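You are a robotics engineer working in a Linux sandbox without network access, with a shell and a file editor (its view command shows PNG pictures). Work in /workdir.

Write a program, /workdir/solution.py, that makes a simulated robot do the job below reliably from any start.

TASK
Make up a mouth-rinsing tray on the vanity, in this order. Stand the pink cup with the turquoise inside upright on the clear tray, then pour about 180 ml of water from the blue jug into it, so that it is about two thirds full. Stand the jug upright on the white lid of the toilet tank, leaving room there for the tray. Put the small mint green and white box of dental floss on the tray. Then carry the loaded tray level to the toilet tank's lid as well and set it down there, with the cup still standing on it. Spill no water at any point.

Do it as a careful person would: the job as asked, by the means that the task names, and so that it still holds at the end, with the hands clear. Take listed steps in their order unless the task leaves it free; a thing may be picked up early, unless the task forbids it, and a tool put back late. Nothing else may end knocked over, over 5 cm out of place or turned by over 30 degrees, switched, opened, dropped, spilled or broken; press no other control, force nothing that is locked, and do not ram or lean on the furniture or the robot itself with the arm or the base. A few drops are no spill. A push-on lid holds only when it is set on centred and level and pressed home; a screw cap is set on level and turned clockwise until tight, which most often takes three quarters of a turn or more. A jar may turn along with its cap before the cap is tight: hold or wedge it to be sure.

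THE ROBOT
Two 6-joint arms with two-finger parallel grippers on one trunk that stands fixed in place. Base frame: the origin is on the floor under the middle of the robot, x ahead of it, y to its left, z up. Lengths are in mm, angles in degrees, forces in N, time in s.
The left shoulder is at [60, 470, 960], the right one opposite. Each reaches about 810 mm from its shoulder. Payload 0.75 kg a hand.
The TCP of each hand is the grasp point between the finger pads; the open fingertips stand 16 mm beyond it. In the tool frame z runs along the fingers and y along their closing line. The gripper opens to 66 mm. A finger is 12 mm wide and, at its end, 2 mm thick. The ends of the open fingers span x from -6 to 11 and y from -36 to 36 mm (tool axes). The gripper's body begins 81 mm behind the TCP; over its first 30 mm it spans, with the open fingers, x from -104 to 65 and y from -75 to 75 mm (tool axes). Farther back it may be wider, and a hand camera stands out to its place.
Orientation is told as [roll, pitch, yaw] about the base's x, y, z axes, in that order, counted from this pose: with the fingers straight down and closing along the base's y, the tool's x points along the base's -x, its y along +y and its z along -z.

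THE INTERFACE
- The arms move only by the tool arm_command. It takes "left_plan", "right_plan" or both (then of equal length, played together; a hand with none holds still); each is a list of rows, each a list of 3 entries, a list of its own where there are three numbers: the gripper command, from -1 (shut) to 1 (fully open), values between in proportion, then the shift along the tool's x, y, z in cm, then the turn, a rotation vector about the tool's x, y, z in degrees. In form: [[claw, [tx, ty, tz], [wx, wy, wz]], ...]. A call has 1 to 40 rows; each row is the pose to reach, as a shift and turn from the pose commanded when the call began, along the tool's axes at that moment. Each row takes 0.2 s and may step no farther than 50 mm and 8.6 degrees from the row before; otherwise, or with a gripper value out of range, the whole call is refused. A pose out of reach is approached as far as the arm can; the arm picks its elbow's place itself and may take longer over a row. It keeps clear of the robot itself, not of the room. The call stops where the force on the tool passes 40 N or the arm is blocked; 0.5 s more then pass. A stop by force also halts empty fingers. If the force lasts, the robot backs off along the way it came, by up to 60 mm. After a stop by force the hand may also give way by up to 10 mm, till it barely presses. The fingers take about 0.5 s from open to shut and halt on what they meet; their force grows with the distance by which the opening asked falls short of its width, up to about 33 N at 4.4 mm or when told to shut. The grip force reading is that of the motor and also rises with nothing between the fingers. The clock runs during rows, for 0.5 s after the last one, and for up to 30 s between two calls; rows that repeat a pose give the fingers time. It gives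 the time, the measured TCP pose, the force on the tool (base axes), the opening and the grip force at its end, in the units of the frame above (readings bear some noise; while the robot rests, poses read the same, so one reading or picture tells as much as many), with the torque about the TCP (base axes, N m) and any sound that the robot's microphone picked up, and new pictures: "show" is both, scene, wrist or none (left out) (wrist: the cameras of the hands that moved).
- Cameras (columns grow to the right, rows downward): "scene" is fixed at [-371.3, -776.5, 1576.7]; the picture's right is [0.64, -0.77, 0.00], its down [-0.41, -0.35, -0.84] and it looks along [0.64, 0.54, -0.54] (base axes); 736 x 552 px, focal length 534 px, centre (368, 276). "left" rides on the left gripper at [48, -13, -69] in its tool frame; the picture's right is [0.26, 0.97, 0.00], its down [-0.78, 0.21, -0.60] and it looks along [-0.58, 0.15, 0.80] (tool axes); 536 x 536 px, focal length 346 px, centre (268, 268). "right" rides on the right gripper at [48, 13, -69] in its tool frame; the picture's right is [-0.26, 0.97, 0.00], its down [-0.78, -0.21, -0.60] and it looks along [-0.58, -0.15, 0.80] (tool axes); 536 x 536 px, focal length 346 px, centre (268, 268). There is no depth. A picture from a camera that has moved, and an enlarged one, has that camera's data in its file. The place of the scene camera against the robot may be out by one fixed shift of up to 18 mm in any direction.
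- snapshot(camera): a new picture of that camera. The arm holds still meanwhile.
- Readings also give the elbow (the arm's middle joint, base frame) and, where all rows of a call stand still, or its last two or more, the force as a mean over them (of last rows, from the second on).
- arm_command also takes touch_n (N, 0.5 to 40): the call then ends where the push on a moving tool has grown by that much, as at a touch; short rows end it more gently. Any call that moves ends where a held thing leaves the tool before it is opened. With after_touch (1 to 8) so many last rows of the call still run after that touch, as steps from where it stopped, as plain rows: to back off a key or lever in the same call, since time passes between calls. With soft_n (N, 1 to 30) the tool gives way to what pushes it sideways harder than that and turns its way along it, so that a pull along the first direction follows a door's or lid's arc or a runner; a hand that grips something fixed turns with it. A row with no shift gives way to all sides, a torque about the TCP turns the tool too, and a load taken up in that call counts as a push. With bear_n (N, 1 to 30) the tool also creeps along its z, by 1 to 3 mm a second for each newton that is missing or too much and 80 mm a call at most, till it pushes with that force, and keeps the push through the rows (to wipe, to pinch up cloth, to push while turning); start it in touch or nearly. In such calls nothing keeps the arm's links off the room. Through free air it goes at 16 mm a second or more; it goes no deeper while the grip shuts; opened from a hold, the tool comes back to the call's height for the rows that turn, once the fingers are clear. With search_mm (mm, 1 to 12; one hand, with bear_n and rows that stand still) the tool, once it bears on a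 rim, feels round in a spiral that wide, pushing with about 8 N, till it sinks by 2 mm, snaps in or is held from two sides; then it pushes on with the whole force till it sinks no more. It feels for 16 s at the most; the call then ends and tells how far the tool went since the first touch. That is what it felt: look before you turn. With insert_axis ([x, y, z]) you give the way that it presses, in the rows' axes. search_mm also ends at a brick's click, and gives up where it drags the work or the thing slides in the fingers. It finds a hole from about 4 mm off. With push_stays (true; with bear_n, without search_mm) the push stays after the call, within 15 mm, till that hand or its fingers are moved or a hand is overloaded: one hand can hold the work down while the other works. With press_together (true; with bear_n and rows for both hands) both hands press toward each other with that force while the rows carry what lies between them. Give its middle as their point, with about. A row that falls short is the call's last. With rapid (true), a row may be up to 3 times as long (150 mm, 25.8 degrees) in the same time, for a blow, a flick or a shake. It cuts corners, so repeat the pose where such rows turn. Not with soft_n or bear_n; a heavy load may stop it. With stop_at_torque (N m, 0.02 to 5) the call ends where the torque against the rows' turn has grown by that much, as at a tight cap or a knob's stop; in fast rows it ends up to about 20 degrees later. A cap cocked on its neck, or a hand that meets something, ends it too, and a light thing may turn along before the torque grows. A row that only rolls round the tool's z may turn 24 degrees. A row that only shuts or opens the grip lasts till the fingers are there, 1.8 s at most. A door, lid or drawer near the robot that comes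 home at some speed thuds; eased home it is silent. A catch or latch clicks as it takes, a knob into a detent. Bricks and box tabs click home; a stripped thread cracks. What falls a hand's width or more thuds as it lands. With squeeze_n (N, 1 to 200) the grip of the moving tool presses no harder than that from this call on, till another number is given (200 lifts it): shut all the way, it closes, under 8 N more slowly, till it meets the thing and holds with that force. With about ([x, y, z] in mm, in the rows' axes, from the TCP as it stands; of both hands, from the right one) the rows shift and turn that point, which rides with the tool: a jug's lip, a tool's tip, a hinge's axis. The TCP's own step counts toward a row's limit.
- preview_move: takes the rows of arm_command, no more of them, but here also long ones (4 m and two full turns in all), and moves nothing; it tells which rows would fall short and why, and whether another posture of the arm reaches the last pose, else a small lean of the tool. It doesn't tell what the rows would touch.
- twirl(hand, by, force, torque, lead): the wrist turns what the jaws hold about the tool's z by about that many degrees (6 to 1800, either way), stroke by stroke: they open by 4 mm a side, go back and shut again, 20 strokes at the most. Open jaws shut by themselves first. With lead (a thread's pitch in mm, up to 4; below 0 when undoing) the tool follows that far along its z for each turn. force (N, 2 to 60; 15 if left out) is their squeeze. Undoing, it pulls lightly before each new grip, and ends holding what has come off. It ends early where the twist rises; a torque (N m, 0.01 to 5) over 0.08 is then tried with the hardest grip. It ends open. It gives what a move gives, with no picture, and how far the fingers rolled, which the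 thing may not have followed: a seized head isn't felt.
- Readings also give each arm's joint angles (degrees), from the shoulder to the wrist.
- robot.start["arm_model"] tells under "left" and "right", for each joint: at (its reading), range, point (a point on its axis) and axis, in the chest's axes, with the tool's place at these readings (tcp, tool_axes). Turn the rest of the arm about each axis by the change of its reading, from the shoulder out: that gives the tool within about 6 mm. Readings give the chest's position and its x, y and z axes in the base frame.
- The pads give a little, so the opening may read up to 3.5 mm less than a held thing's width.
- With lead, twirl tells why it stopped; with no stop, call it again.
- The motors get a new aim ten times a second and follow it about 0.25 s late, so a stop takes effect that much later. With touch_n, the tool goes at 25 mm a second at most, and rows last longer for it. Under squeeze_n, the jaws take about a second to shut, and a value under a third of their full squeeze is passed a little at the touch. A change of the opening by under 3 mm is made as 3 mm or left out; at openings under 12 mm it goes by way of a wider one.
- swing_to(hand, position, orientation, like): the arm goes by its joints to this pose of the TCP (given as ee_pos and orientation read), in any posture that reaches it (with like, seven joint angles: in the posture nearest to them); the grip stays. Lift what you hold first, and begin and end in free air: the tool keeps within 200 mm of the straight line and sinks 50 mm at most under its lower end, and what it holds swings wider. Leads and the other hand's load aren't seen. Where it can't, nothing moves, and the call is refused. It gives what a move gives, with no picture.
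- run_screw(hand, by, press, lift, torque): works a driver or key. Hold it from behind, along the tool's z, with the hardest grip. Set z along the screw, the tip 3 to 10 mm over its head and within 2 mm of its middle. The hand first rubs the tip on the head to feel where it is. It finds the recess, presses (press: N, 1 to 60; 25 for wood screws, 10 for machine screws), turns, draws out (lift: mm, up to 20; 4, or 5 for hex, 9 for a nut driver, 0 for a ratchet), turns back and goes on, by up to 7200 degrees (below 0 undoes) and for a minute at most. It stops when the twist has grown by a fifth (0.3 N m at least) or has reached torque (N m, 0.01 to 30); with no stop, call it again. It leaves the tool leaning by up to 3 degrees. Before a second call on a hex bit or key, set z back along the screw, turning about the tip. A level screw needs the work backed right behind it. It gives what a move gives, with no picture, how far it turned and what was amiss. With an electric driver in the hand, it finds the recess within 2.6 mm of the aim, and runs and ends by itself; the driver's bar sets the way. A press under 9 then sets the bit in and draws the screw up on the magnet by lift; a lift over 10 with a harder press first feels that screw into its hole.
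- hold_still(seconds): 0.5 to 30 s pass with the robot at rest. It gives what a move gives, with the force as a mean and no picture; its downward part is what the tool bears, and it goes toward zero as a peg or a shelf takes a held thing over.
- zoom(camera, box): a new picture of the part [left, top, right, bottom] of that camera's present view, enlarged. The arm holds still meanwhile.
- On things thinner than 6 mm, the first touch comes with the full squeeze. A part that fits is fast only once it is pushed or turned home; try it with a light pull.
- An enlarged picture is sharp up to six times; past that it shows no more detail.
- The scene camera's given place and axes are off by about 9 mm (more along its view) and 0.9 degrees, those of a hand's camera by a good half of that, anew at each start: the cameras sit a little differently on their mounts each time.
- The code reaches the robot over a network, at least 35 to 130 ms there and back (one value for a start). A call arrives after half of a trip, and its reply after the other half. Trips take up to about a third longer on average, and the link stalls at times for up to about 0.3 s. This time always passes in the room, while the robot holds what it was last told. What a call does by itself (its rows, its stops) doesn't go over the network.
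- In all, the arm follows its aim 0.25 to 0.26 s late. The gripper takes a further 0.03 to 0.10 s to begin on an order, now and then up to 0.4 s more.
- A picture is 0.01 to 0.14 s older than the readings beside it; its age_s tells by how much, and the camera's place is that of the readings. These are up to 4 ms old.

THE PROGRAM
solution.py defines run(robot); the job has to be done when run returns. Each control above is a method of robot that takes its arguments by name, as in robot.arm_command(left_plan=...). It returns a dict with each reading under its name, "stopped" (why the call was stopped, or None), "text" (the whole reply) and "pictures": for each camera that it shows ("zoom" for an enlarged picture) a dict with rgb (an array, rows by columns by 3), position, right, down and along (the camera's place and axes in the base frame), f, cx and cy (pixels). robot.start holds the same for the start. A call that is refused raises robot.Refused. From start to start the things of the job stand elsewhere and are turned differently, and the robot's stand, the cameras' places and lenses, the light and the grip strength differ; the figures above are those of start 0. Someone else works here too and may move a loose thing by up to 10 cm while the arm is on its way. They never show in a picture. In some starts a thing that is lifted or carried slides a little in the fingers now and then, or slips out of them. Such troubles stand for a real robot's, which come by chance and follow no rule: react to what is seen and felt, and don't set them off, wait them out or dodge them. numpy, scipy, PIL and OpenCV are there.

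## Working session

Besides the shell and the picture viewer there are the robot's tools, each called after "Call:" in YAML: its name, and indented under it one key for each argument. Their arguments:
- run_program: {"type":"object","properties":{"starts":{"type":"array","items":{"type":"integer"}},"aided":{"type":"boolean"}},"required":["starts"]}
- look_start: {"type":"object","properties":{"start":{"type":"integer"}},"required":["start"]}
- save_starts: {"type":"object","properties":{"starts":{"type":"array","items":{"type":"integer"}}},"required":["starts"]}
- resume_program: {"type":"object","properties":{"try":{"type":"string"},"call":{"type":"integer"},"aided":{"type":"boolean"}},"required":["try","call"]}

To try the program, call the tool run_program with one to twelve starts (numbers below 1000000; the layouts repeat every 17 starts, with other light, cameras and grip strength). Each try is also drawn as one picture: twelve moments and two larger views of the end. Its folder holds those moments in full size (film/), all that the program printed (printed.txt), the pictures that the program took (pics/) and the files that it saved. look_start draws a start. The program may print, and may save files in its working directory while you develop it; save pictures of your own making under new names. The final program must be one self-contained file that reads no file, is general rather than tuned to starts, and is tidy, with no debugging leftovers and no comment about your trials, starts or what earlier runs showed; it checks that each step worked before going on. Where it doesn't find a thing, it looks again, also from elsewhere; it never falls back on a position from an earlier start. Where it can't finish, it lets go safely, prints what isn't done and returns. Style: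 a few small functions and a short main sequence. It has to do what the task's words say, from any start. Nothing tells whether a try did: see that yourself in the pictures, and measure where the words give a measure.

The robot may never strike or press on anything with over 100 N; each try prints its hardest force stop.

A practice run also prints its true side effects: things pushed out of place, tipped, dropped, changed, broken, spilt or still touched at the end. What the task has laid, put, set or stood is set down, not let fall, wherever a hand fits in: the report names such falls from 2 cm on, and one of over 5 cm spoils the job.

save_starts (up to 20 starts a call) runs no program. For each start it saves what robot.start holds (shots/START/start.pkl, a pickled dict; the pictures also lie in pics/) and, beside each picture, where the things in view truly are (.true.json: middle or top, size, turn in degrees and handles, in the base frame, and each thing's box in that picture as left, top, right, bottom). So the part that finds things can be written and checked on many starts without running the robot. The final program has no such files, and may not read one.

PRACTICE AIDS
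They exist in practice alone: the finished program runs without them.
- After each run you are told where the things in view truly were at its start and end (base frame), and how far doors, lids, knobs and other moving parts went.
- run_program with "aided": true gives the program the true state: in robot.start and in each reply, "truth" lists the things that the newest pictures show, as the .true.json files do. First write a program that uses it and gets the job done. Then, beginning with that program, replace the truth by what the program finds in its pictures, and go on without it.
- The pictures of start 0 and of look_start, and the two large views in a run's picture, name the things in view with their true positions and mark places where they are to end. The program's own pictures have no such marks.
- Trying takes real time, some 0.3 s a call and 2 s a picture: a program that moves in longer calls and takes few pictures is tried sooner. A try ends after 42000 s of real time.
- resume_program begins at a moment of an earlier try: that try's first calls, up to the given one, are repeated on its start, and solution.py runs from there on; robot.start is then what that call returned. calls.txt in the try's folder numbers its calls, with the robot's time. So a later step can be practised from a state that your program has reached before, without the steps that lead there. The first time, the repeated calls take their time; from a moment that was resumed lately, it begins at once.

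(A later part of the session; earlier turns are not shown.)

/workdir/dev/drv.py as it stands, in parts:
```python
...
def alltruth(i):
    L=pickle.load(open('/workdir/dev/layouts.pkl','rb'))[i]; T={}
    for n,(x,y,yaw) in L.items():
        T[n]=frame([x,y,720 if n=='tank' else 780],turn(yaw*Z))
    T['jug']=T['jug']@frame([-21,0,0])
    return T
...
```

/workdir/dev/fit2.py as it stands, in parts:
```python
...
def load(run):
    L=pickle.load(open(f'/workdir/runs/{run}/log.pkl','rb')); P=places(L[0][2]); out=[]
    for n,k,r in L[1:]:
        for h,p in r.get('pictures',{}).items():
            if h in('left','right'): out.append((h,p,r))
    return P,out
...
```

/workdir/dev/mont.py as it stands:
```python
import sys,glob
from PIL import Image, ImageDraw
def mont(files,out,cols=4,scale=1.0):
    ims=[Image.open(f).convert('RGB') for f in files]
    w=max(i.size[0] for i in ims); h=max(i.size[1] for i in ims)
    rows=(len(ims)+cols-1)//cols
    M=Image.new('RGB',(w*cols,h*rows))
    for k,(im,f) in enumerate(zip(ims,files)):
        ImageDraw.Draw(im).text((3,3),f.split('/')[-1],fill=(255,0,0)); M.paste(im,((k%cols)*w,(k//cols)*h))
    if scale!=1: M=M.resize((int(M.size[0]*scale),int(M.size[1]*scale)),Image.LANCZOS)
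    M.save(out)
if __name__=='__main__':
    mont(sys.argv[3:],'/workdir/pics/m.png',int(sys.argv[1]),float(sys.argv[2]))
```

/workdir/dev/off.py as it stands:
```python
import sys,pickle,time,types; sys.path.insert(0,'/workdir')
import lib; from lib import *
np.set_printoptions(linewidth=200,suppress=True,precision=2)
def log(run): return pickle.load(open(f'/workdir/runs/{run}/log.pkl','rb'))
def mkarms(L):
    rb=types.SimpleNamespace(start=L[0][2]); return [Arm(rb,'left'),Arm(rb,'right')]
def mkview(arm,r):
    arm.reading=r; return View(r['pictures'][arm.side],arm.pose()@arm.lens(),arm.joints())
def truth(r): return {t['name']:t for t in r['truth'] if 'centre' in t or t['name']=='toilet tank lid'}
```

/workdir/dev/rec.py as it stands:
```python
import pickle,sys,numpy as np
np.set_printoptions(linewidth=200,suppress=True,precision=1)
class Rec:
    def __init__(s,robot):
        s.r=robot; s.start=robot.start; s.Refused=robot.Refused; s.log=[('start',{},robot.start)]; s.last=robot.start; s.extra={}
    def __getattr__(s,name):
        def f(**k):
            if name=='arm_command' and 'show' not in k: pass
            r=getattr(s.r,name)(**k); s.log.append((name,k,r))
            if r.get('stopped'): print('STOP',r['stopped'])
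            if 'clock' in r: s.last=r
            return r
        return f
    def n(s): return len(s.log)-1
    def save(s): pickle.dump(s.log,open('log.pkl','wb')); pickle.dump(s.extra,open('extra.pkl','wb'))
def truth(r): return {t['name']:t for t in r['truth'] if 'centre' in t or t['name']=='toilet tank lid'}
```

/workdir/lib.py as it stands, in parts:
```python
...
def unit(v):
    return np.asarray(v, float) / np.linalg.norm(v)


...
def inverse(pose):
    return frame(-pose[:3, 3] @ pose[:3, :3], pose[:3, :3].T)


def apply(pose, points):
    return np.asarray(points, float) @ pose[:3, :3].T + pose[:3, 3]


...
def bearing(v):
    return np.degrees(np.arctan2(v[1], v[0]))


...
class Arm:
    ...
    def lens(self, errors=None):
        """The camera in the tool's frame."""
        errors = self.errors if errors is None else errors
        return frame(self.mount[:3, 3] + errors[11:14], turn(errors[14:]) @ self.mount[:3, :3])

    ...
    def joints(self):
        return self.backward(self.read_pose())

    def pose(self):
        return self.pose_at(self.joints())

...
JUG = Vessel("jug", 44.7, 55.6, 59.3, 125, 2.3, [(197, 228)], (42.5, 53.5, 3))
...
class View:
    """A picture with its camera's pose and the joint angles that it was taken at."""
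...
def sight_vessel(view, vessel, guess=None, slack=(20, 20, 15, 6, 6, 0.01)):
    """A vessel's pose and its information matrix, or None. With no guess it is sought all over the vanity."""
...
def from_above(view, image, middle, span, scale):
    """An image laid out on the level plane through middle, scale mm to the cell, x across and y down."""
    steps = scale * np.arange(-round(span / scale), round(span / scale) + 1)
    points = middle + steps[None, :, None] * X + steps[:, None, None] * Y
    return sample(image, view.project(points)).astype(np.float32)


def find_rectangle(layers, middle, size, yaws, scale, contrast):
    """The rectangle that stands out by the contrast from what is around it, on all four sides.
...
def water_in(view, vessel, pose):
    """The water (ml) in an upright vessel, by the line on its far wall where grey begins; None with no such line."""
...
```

```bash
cd /workdir && cat >> dev/off.py <<'E'
def allviews(run,errors=None):
    L=log(run); arms=dict(zip(('left','right'),mkarms(L)))
    if errors is not None: arms['left'].errors,arms['right'].errors=errors
    for i,(n,k,r) in enumerate(L):
        if 'left_orientation' in r:
            for a in arms.values(): a.reading=r
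        for cam,p in r.get('pictures',{}).items():
            side=k['camera'] if cam=='zoom' else cam
            if side in arms: a=arms[side]; yield i,side,cam,View(p,a.pose()@a.lens(),a.joints())
E
cat > dev/t_level.py <<'E'
import sys; sys.path[:0]=['/workdir/dev']
from off import *
for run in ('004_start1','004_start4','005_start2','005_start15'):
    print(run)
    for i,side,cam,v in list(allviews(run))[:16]:
        s=sight_vessel(v,JUG)
        if s:
            d=apply(inverse(s[0]),v.camera[:3,3])-125*Z
            print('  ',i,side,'el %.0f d %.0f'%(np.degrees(np.arcsin(unit(d)[2])),np.linalg.norm(d)),end=' '); w=water_in(v,JUG,s[0])
E
python3 dev/t_level.py
```

```text
004_start1
   0 left el 43 d 422 level 57.0 0.074 0.012
   2 right el 80 d 243 level 118.25 0.05 0.038
   3 right el 49 d 286 level 58.5 0.15 0.023
   5 right el 46 d 277 level 59.0 0.145 0.019
   7 right el 48 d 322 level 58.75 0.109 0.018
   8 right el 36 d 225 level 60.25 0.138 0.015
   9 right el 26 d 367 level 73.25 0.001 0.0
   10 right el 33 d 340 level 58.25 0.148 0.007
   11 right el 45 d 338 level 58.75 0.13 0.024
   12 right el 51 d 342 level 58.75 0.145 0.016
   13 right el 41 d 346 level 58.5 0.136 0.024
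   14 right el 70 d 183 level 60.25 0.073 0.024
   16 right el 36 d 274 level 58.75 0.15 0.012
   17 right el 40 d 314 level 58.5 0.149 0.021
004_start4
   0 left el 40 d 386 level 58.0 0.114 0.019
   2 right el 45 d 279 level 58.5 0.15 0.015
   3 right el 40 d 350 level 58.5 0.15 0.012
   4 right el 42 d 268 level 59.0 0.146 0.014
   6 right el 33 d 214 level 60.5 0.138 0.021
   7 right el 30 d 323 level 58.25 0.078 0.002
   10 right el 59 d 249 level 59.75 0.133 0.022
   11 right el 41 d 309 level 58.5 0.15 0.012
   12 right el 57 d 232 level 59.5 0.141 0.031
   13 right el 31 d 364 level 58.5 0.076 0.002
   14 right el 47 d 277 level 59.25 0.13 0.014
   15 right el 27 d 351 level 75.25 0.001 0.001
005_start2
   0 left el 38 d 383 level 58.0 0.111 0.002
   3 left el 27 d 374 level 111.75 0.003 0.0
   8 left el 34 d 259 level 59.0 0.15 0.01
   10 left el 24 d 424 level 75.0 0.009 0.003
   12 left el 26 d 378 level 119.0 0.0 0.0
   14 left el 23 d 436 level 77.75 0.058 0.017
   22 right el 23 d 405 level 75.5 0.024 0.004
   25 right el 36 d 303 level 56.5 0.145 0.008
   27 right el 57 d 198 level 59.75 0.086 0.035
   29 right el 20 d 339 level 82.5 0.044 0.006
   33 right el 40 d 246 level 59.25 0.074 0.013
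005_start15
   0 right el 34 d 444 level 69.0 0.007 0.007
   0 left el 35 d 426 level 58.25 0.12 0.008
   3 left el 68 d 291 level 60.0 0.076 0.018
   5 left el 28 d 349 level 68.5 0.002 0.001
   7 left el 29 d 377 level 61.0 0.006 0.001
   9 left el 41 d 342 level 59.0 0.136 0.013
   11 left el 29 d 338 level 60.5 0.004 0.002
   13 left el 26 d 379 level 67.75 0.008 0.003
   16 right el 31 d 357 level 59.0 0.092 0.005
   18 right el 58 d 278 level 59.75 0.126 0.033
   20 right el 39 d 271 level 59.75 0.15 0.073
   23 right el 33 d 314 level 57.5 0.105 0.015
   25 right el 28 d 374 level 69.5 0.001 0.001
   27 right el 38 d 269 level 59.75 0.15 0.025
```

```bash
cd /workdir && cat > dev/t_level2.py <<'E'
import sys; sys.path[:0]=['/workdir/dev']
from off import *
import glob
for f in sorted(glob.glob('/workdir/shots/*/start.pkl'),key=lambda s:int(s.split('/')[-2])):
    st=pickle.load(open(f,'rb')); arms=mkarms([(0,0,st)])
    for a in arms:
        v=mkview(a,st); s=sight_vessel(v,JUG)
        if s:
            d=apply(inverse(s[0]),v.camera[:3,3])-125*Z
            print(f.split('/')[-2],a.side,'el %.0f d %.0f'%(np.degrees(np.arcsin(unit(d)[2])),np.linalg.norm(d)),end=' '); w=water_in(v,JUG,s[0])
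E
python3 dev/t_level2.py
```

```text
0 left el 43 d 385 level 58.5 0.114 0.024
1 left el 43 d 422 level 57.0 0.074 0.012
2 left el 38 d 383 level 58.0 0.111 0.002
3 left el 38 d 378 level 57.75 0.132 0.005
4 left el 40 d 386 level 58.0 0.114 0.019
5 left el 39 d 390 level 58.0 0.107 0.005
6 left el 39 d 372 level 58.25 0.132 0.017
6 right el 43 d 400 level 58.0 0.091 0.012
7 left el 39 d 390 level 58.25 0.118 0.024
8 left el 40 d 391 level 57.75 0.05 0.017
8 right el 43 d 355 level 27.75 0.016 0.014
9 left el 42 d 404 level 57.25 0.076 0.02
10 left el 43 d 394 level 58.25 0.1 0.028
11 left el 38 d 396 level 58.0 0.111 0.01
12 left el 35 d 434 level 58.25 0.13 0.015
13 left el 34 d 439 level 59.0 0.12 0.01
13 right el 35 d 422 level 59.0 0.037 0.027
14 left el 40 d 380 level 58.75 0.132 0.023
14 right el 38 d 389 level 53.75 0.041 0.016
15 left el 35 d 426 level 58.25 0.12 0.008
15 right el 34 d 444 level 69.0 0.007 0.007
16 left el 39 d 378 level 58.25 0.119 0.012
```

Call:
save_starts:
  starts: [17,18,19,20,21,22,36,53,70,87,1002,2019,3036,4053,5070,6087]

```text
shots/17: start.pkl, pics/000_scene.true.json, pics/000_right.true.json, pics/000_left.true.json
shots/18: start.pkl, pics/000_scene.true.json, pics/000_right.true.json, pics/000_left.true.json
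shots/19: start.pkl, pics/000_scene.true.json, pics/000_right.true.json, pics/000_left.true.json
shots/20: start.pkl, pics/000_scene.true.json, pics/000_right.true.json, pics/000_left.true.json
shots/21: start.pkl, pics/000_scene.true.json, pics/000_right.true.json, pics/000_left.true.json
shots/22: start.pkl, pics/000_scene.true.json, pics/000_right.true.json, pics/000_left.true.json
shots/36: start.pkl, pics/000_scene.true.json, pics/000_right.true.json, pics/000_left.true.json
shots/53: start.pkl, pics/000_scene.true.json, pics/000_right.true.json, pics/000_left.true.json
shots/70: start.pkl, pics/000_scene.true.json, pics/000_right.true.json, pics/000_left.true.json
shots/87: start.pkl, pics/000_scene.true.json, pics/000_right.true.json, pics/000_left.true.json
shots/1002: start.pkl, pics/000_scene.true.json, pics/000_right.true.json, pics/000_left.true.json
shots/2019: start.pkl, pics/000_scene.true.json, pics/000_right.true.json, pics/000_left.true.json
shots/3036: start.pkl, pics/000_scene.true.json, pics/000_right.true.json, pics/000_left.true.json
shots/4053: start.pkl, pics/000_scene.true.json, pics/000_right.true.json, pics/000_left.true.json
shots/5070: start.pkl, pics/000_scene.true.json, pics/000_right.true.json, pics/000_left.true.json
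shots/6087: start.pkl, pics/000_scene.true.json, pics/000_right.true.json, pics/000_left.true.json
```

```bash
cd /workdir && python3 dev/t_level2.py | tail -22; python3 - <<'E'
import json,glob
for s in (2,19,36,53,70,87,1002,2019,3036):
    t={x['name']:x for c in('scene','left','right') for x in json.load(open(f'/workdir/shots/{s}/pics/000_{c}.true.json'))['things'] if 'centre' in x}
    print(s,s%17,[(n[:4],t[n]['centre'],t[n]['yaw'],t[n]['size']) for n in('bath jug','rinsing cup') if n in t])
E
```

```text
16 left el 39 d 378 level 58.25 0.119 0.012
17 left el 40 d 373 level 58.5 0.139 0.011
18 left el 38 d 361 level 58.5 0.122 0.01
18 right el 44 d 409 level 57.5 0.019 0.006
19 left el 40 d 385 level 57.5 0.058 0.014
20 left el 39 d 373 level 53.5 0.115 0.014
21 left el 44 d 399 level 58.0 0.101 0.033
22 left el 39 d 383 level 54.75 0.077 0.01
36 left el 43 d 382 level 56.5 0.116 0.018
53 left el 43 d 398 level 58.0 0.068 0.02
70 left el 40 d 369 level 58.25 0.141 0.012
87 left el 40 d 366 level 58.5 0.129 0.008
1002 left el 43 d 401 level 58.75 0.114 0.024
2019 left el 35 d 436 level 58.0 0.13 0.009
2019 right el 39 d 461 level 77.25 0.01 0.009
3036 left el 40 d 370 level 58.25 0.124 0.011
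3036 right el 43 d 357 level 52.75 0.051 0.01
4053 left el 38 d 383 level 58.25 0.11 0.013
4053 right el 37 d 416 level 57.5 0.08 0.015
5070 left el 39 d 372 level 58.5 0.134 0.015
6087 left el 39 d 363 level 58.25 0.12 0.014
6087 right el 43 d 384 level 58.5 0.071 0.017
2 2 [('bath', [519.0, -13.0, 843.0], 77.0, [151.0, 109.0, 125.0]), ('rins', [271.0, 169.0, 825.0], 48.0, [76.0, 76.0, 90.0])]
19 2 [('bath', [519.0, -13.0, 843.0], 77.0, [151.0, 109.0, 125.0]), ('rins', [271.0, 169.0, 825.0], 48.0, [76.0, 76.0, 90.0])]
36 2 [('bath', [519.0, -13.0, 843.0], 77.0, [151.0, 109.0, 125.0]), ('rins', [271.0, 169.0, 825.0], 48.0, [76.0, 76.0, 90.0])]
53 2 [('bath', [519.0, -13.0, 843.0], 77.0, [151.0, 109.0, 125.0]), ('rins', [271.0, 169.0, 825.0], 48.0, [76.0, 76.0, 90.0])]
70 2 [('bath', [519.0, -13.0, 843.0], 77.0, [151.0, 109.0, 125.0]), ('rins', [271.0, 169.0, 825.0], 48.0, [76.0, 76.0, 90.0])]
87 2 [('bath', [519.0, -13.0, 843.0], 77.0, [151.0, 109.0, 125.0]), ('rins', [271.0, 169.0, 825.0], 48.0, [76.0, 76.0, 90.0])]
1002 16 [('bath', [500.0, 30.0, 843.0], 180.0, [151.0, 109.0, 125.0]), ('rins', [267.0, 216.0, 825.0], 76.0, [76.0, 76.0, 90.0])]
2019 13 [('bath', [550.0, -20.0, 843.0], 180.0, [151.0, 109.0, 125.0]), ('rins', [302.0, 116.0, 825.0], -174.0, [76.0, 76.0, 90.0])]
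3036 10 [('bath', [518.0, -23.0, 843.0], 97.0, [151.0, 109.0, 125.0]), ('rins', [293.0, 114.0, 825.0], -97.0, [76.0, 76.0, 90.0])]
```

```bash
cd /workdir && python3 dev/mont.py 4 0.7 $(ls runs/005_start2/pics/*right.png | tail -4) $(ls runs/005_start15/pics/*right.png | tail -4); cat dev/t_tint.py dev/t_find.py; sed -n 1,60p runs/005_start2/solution.py
```

```text
from off import *
tiles=[]
for run in ('004_start1','004_start4'):
    L=log(run); arms=mkarms(L); E=pickle.load(open(f'/tmp/{run}_err.pkl','rb')); a=arms[1]; a.errors=E[1]
    V=[mkview(a,r) for n,k,r in L if a.side in r.get('pictures',{})]
    for v in [V[i] for i in (2,4,9,11)]:
        l=np.log(v.rgb.clip(10))
        for im in (128+(cv2.GaussianBlur(l[...,1]-l[...,0],(0,0),1.2))*3000,):
            tiles.append(from_above(v,im,np.array([330,30,808.]),200,1).clip(0,255).astype(np.uint8)[::-1])
    for v in [V[i] for i in (2,4,9,11)]:
        tiles.append(from_above(v,v.rgb.mean(2),np.array([330,30,808.]),200,1).clip(0,255).astype(np.uint8)[::-1])
    # table edge: dark/bright transition along x
    for z in(820,835,850,880):
        o=[]
        for v in V:
            xs=np.arange(60,230,1.); P=np.c_[xs,0*xs-20,0*xs+z]; g=sample(v.rgb.mean(2),v.project(P),outside=-1)
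            if (g>=0).sum()>100 and g[g>=0][:5].max()<90:
                i=np.argmax(abs(np.diff(cv2.GaussianBlur(np.log(g.clip(5))[None],(0,0),1)[0]))*(g[:-1]>0)*(np.roll(g,4)[:-1]>0)*(np.roll(g,-4)[:-1]>0)); o.append((int(v.camera[0,3]),int(xs[i])))
        print(run,z,sorted(o))
cv2.imwrite('/workdir/pics/m.png',np.vstack([np.hstack(tiles[k:k+4]) for k in range(0,len(tiles),4)]))
from off import *
for run in ('004_start1','004_start4'):
    L=log(run); arms=mkarms(L); E=pickle.load(open(f'/tmp/{run}_err.pkl','rb')); T=truth(L[0][2])
    for a,e in zip(arms,E):
        a.errors=e; V=[mkview(a,r) for n,k,r in L if a.side in r.get('pictures',{})]
        for vs in [[v] for v in V[1:7]]+[V[1:5],V[5:9]]:
            t=time.time(); P=sight_tray(vs,[330,30],130); t=time.time()-t; d=vs[0].camera[:3,3]-[330,0,808]
            print(a.side,len(vs),'el',np.degrees(np.arcsin(d[2]/np.linalg.norm(d))).round(),'tray',None if P is None else (P[:2,3],round(bearing(P[:,0]),1)),round(t,1))
import sys,time
sys.path[:0]=['/workdir','/workdir/dev']
from lib import *
from rec import *
def run(robot):
    rb=Rec(robot); left,right=arms=[Arm(rb,'left'),Arm(rb,'right')]; room=Room()
    try:
        v=View(robot.start['pictures']['left'],left.pose()@left.lens())
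        places = np.array([[x, y, VANITY_TOP] for x in range(150, 720, 5) for y in range(-220, 520, 5)])
        P=[best_place(v,v.evidence(k.hues),k.parts,places) for k in(CUP,JUG)]; print(P)
        for k,p in zip((CUP,JUG),P): room.put(k.name,frame(p),k.height,radius=k.rim+50)
        pts=np.vstack([np.vstack(k.parts)[::9]+p for k,p in zip((CUP,JUG),P)])
        views={}
        for a,o in((left,right),(right,left)):
            park(o,room); views[a.side]=survey(a,room,pts)
            print([v.joints.round().tolist() for v in views[a.side]])
        print('misfit',calibrate(arms,views)); rb.extra['errors']=[a.errors for a in arms]; print(*rb.extra['errors'],sep='\n')
        tray=sight_tray(views['right']+views['left'],[330,30],130); print(tray[:3,3],bearing(tray[:,0]))
        rim=apply(tray,slab(200,105,12,28,28))
        for b,e,d in(([-90],[70],[230,260]),(range(0,360,45),[88],[230,260])):
            v=look_at(right,room,rim,b,e,d); t=sight_tray([v],tray[:3,3],40); print(rb.n(),t[:3,3],bearing(t[:,0]))
        tank=apply(frame([700,-470,720],turn(90*Z)),slab(500,220,12,0,0))
        for b,e,d in(([180],[60],[450]),([180],[75],[400,450]),([135],[55],[450]),([225],[55],[450])):
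            look_at(right,room,tank,b,e,d)
    finally:
        rb.save()
```

View /workdir/pics/m.png

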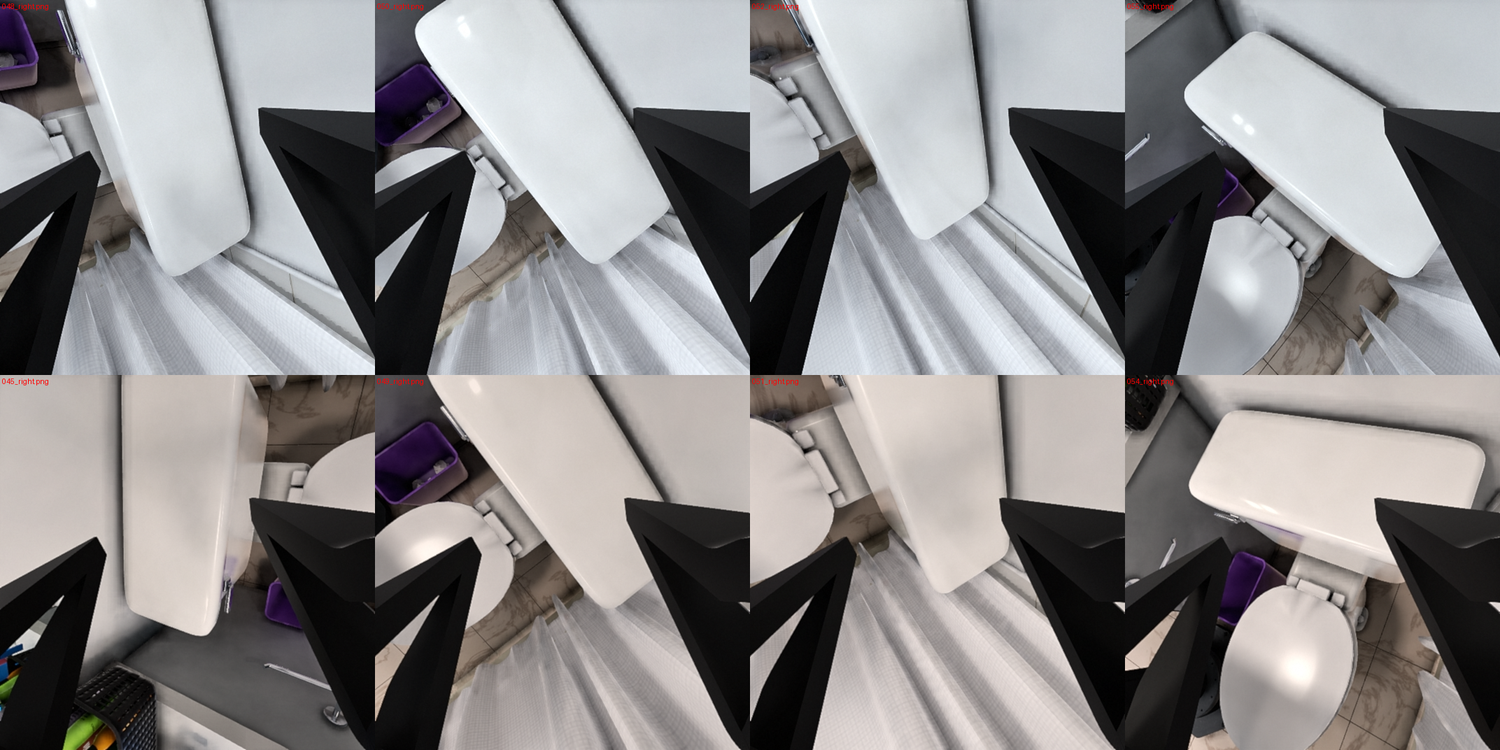

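```bash
cd /workdir && cat > dev/t_tank.py <<'E'
import sys; sys.path[:0]=['/workdir/dev']
from off import *
from drv import alltruth
tiles=[]
def bright_layer(view,middle,span,scale):
    return (from_above(view,np.log(view.hsv[...,2].clip(20)),middle,span,scale),
            cv2.erode(from_above(view,1.0-cv2.morphologyEx(view.dark.astype(np.uint8),cv2.MORPH_OPEN,np.ones((9,9))),middle,span,scale),np.ones((5,5))))
for run,s in (('005_start2',2),('005_start15',15)):
    E=pickle.load(open(f'/workdir/runs/{run}/extra.pkl','rb'))['errors']
    V=[v for i,side,cam,v in allviews(run,E) if side=='right'][-4:]
    T=alltruth(s)['tank'][:3,3]; print(T)
    for v in V:
        im=np.dstack([from_above(v,v.rgb[...,c],T-5*Z,330,1.5) for c in(2,1,0)]).clip(0,255).astype(np.uint8).copy()
        cv2.rectangle(im,(220-74,220-173),(220+74,220+173),(0,0,255)); tiles.append(im)
    mid=np.array([700,-470,715.])
    for vs in [[v] for v in V]+[V,V[1::2]]:
        t=time.time()
        p,sc=find_rectangle([bright_layer(v,mid,440,2.5) for v in vs],mid,(222,520),np.arange(-10,10.1,1),2.5,0.1)
        print(len(vs),p[:3,3]-T,bearing(p[:,0]).round(1),round(float(sc),2),round(time.time()-t,1))
cv2.imwrite('/workdir/pics/m.png',np.vstack([np.hstack(tiles[k:k+4]) for k in range(0,len(tiles),4)]))
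E
python3 dev/t_tank.py
```

```text
[ 676. -493.  720.]
1 [-1.   0.5 -5. ] 0.0 0.56 0.2
1 [-6.4 -1.5 -5. ] -1.0 0.71 0.2
1 [-1.   0.5 -5. ] 0.0 0.55 0.2
1 [-1.9 -1.1 -5. ] -2.0 0.7 0.2
4 [-1.4 -1.6 -5. ] -1.0 0.68 0.7
2 [-1.9 -1.1 -5. ] -2.0 0.72 0.4
[ 726. -443.  720.]
1 [ 1.5 -4.5 -5. ] 0.0 0.53 0.2
1 [-256.5 -176.4   -5. ] -8.0 0.46 0.2
1 [-1.  -4.5 -5. ] 0.0 0.42 0.2
1 [ 1.5 -4.5 -5. ] 0.0 0.8 0.2
4 [ 1.5 -4.5 -5. ] 0.0 0.61 0.7
2 [ 4.  -4.5 -5. ] 0.0 0.64 0.3
```

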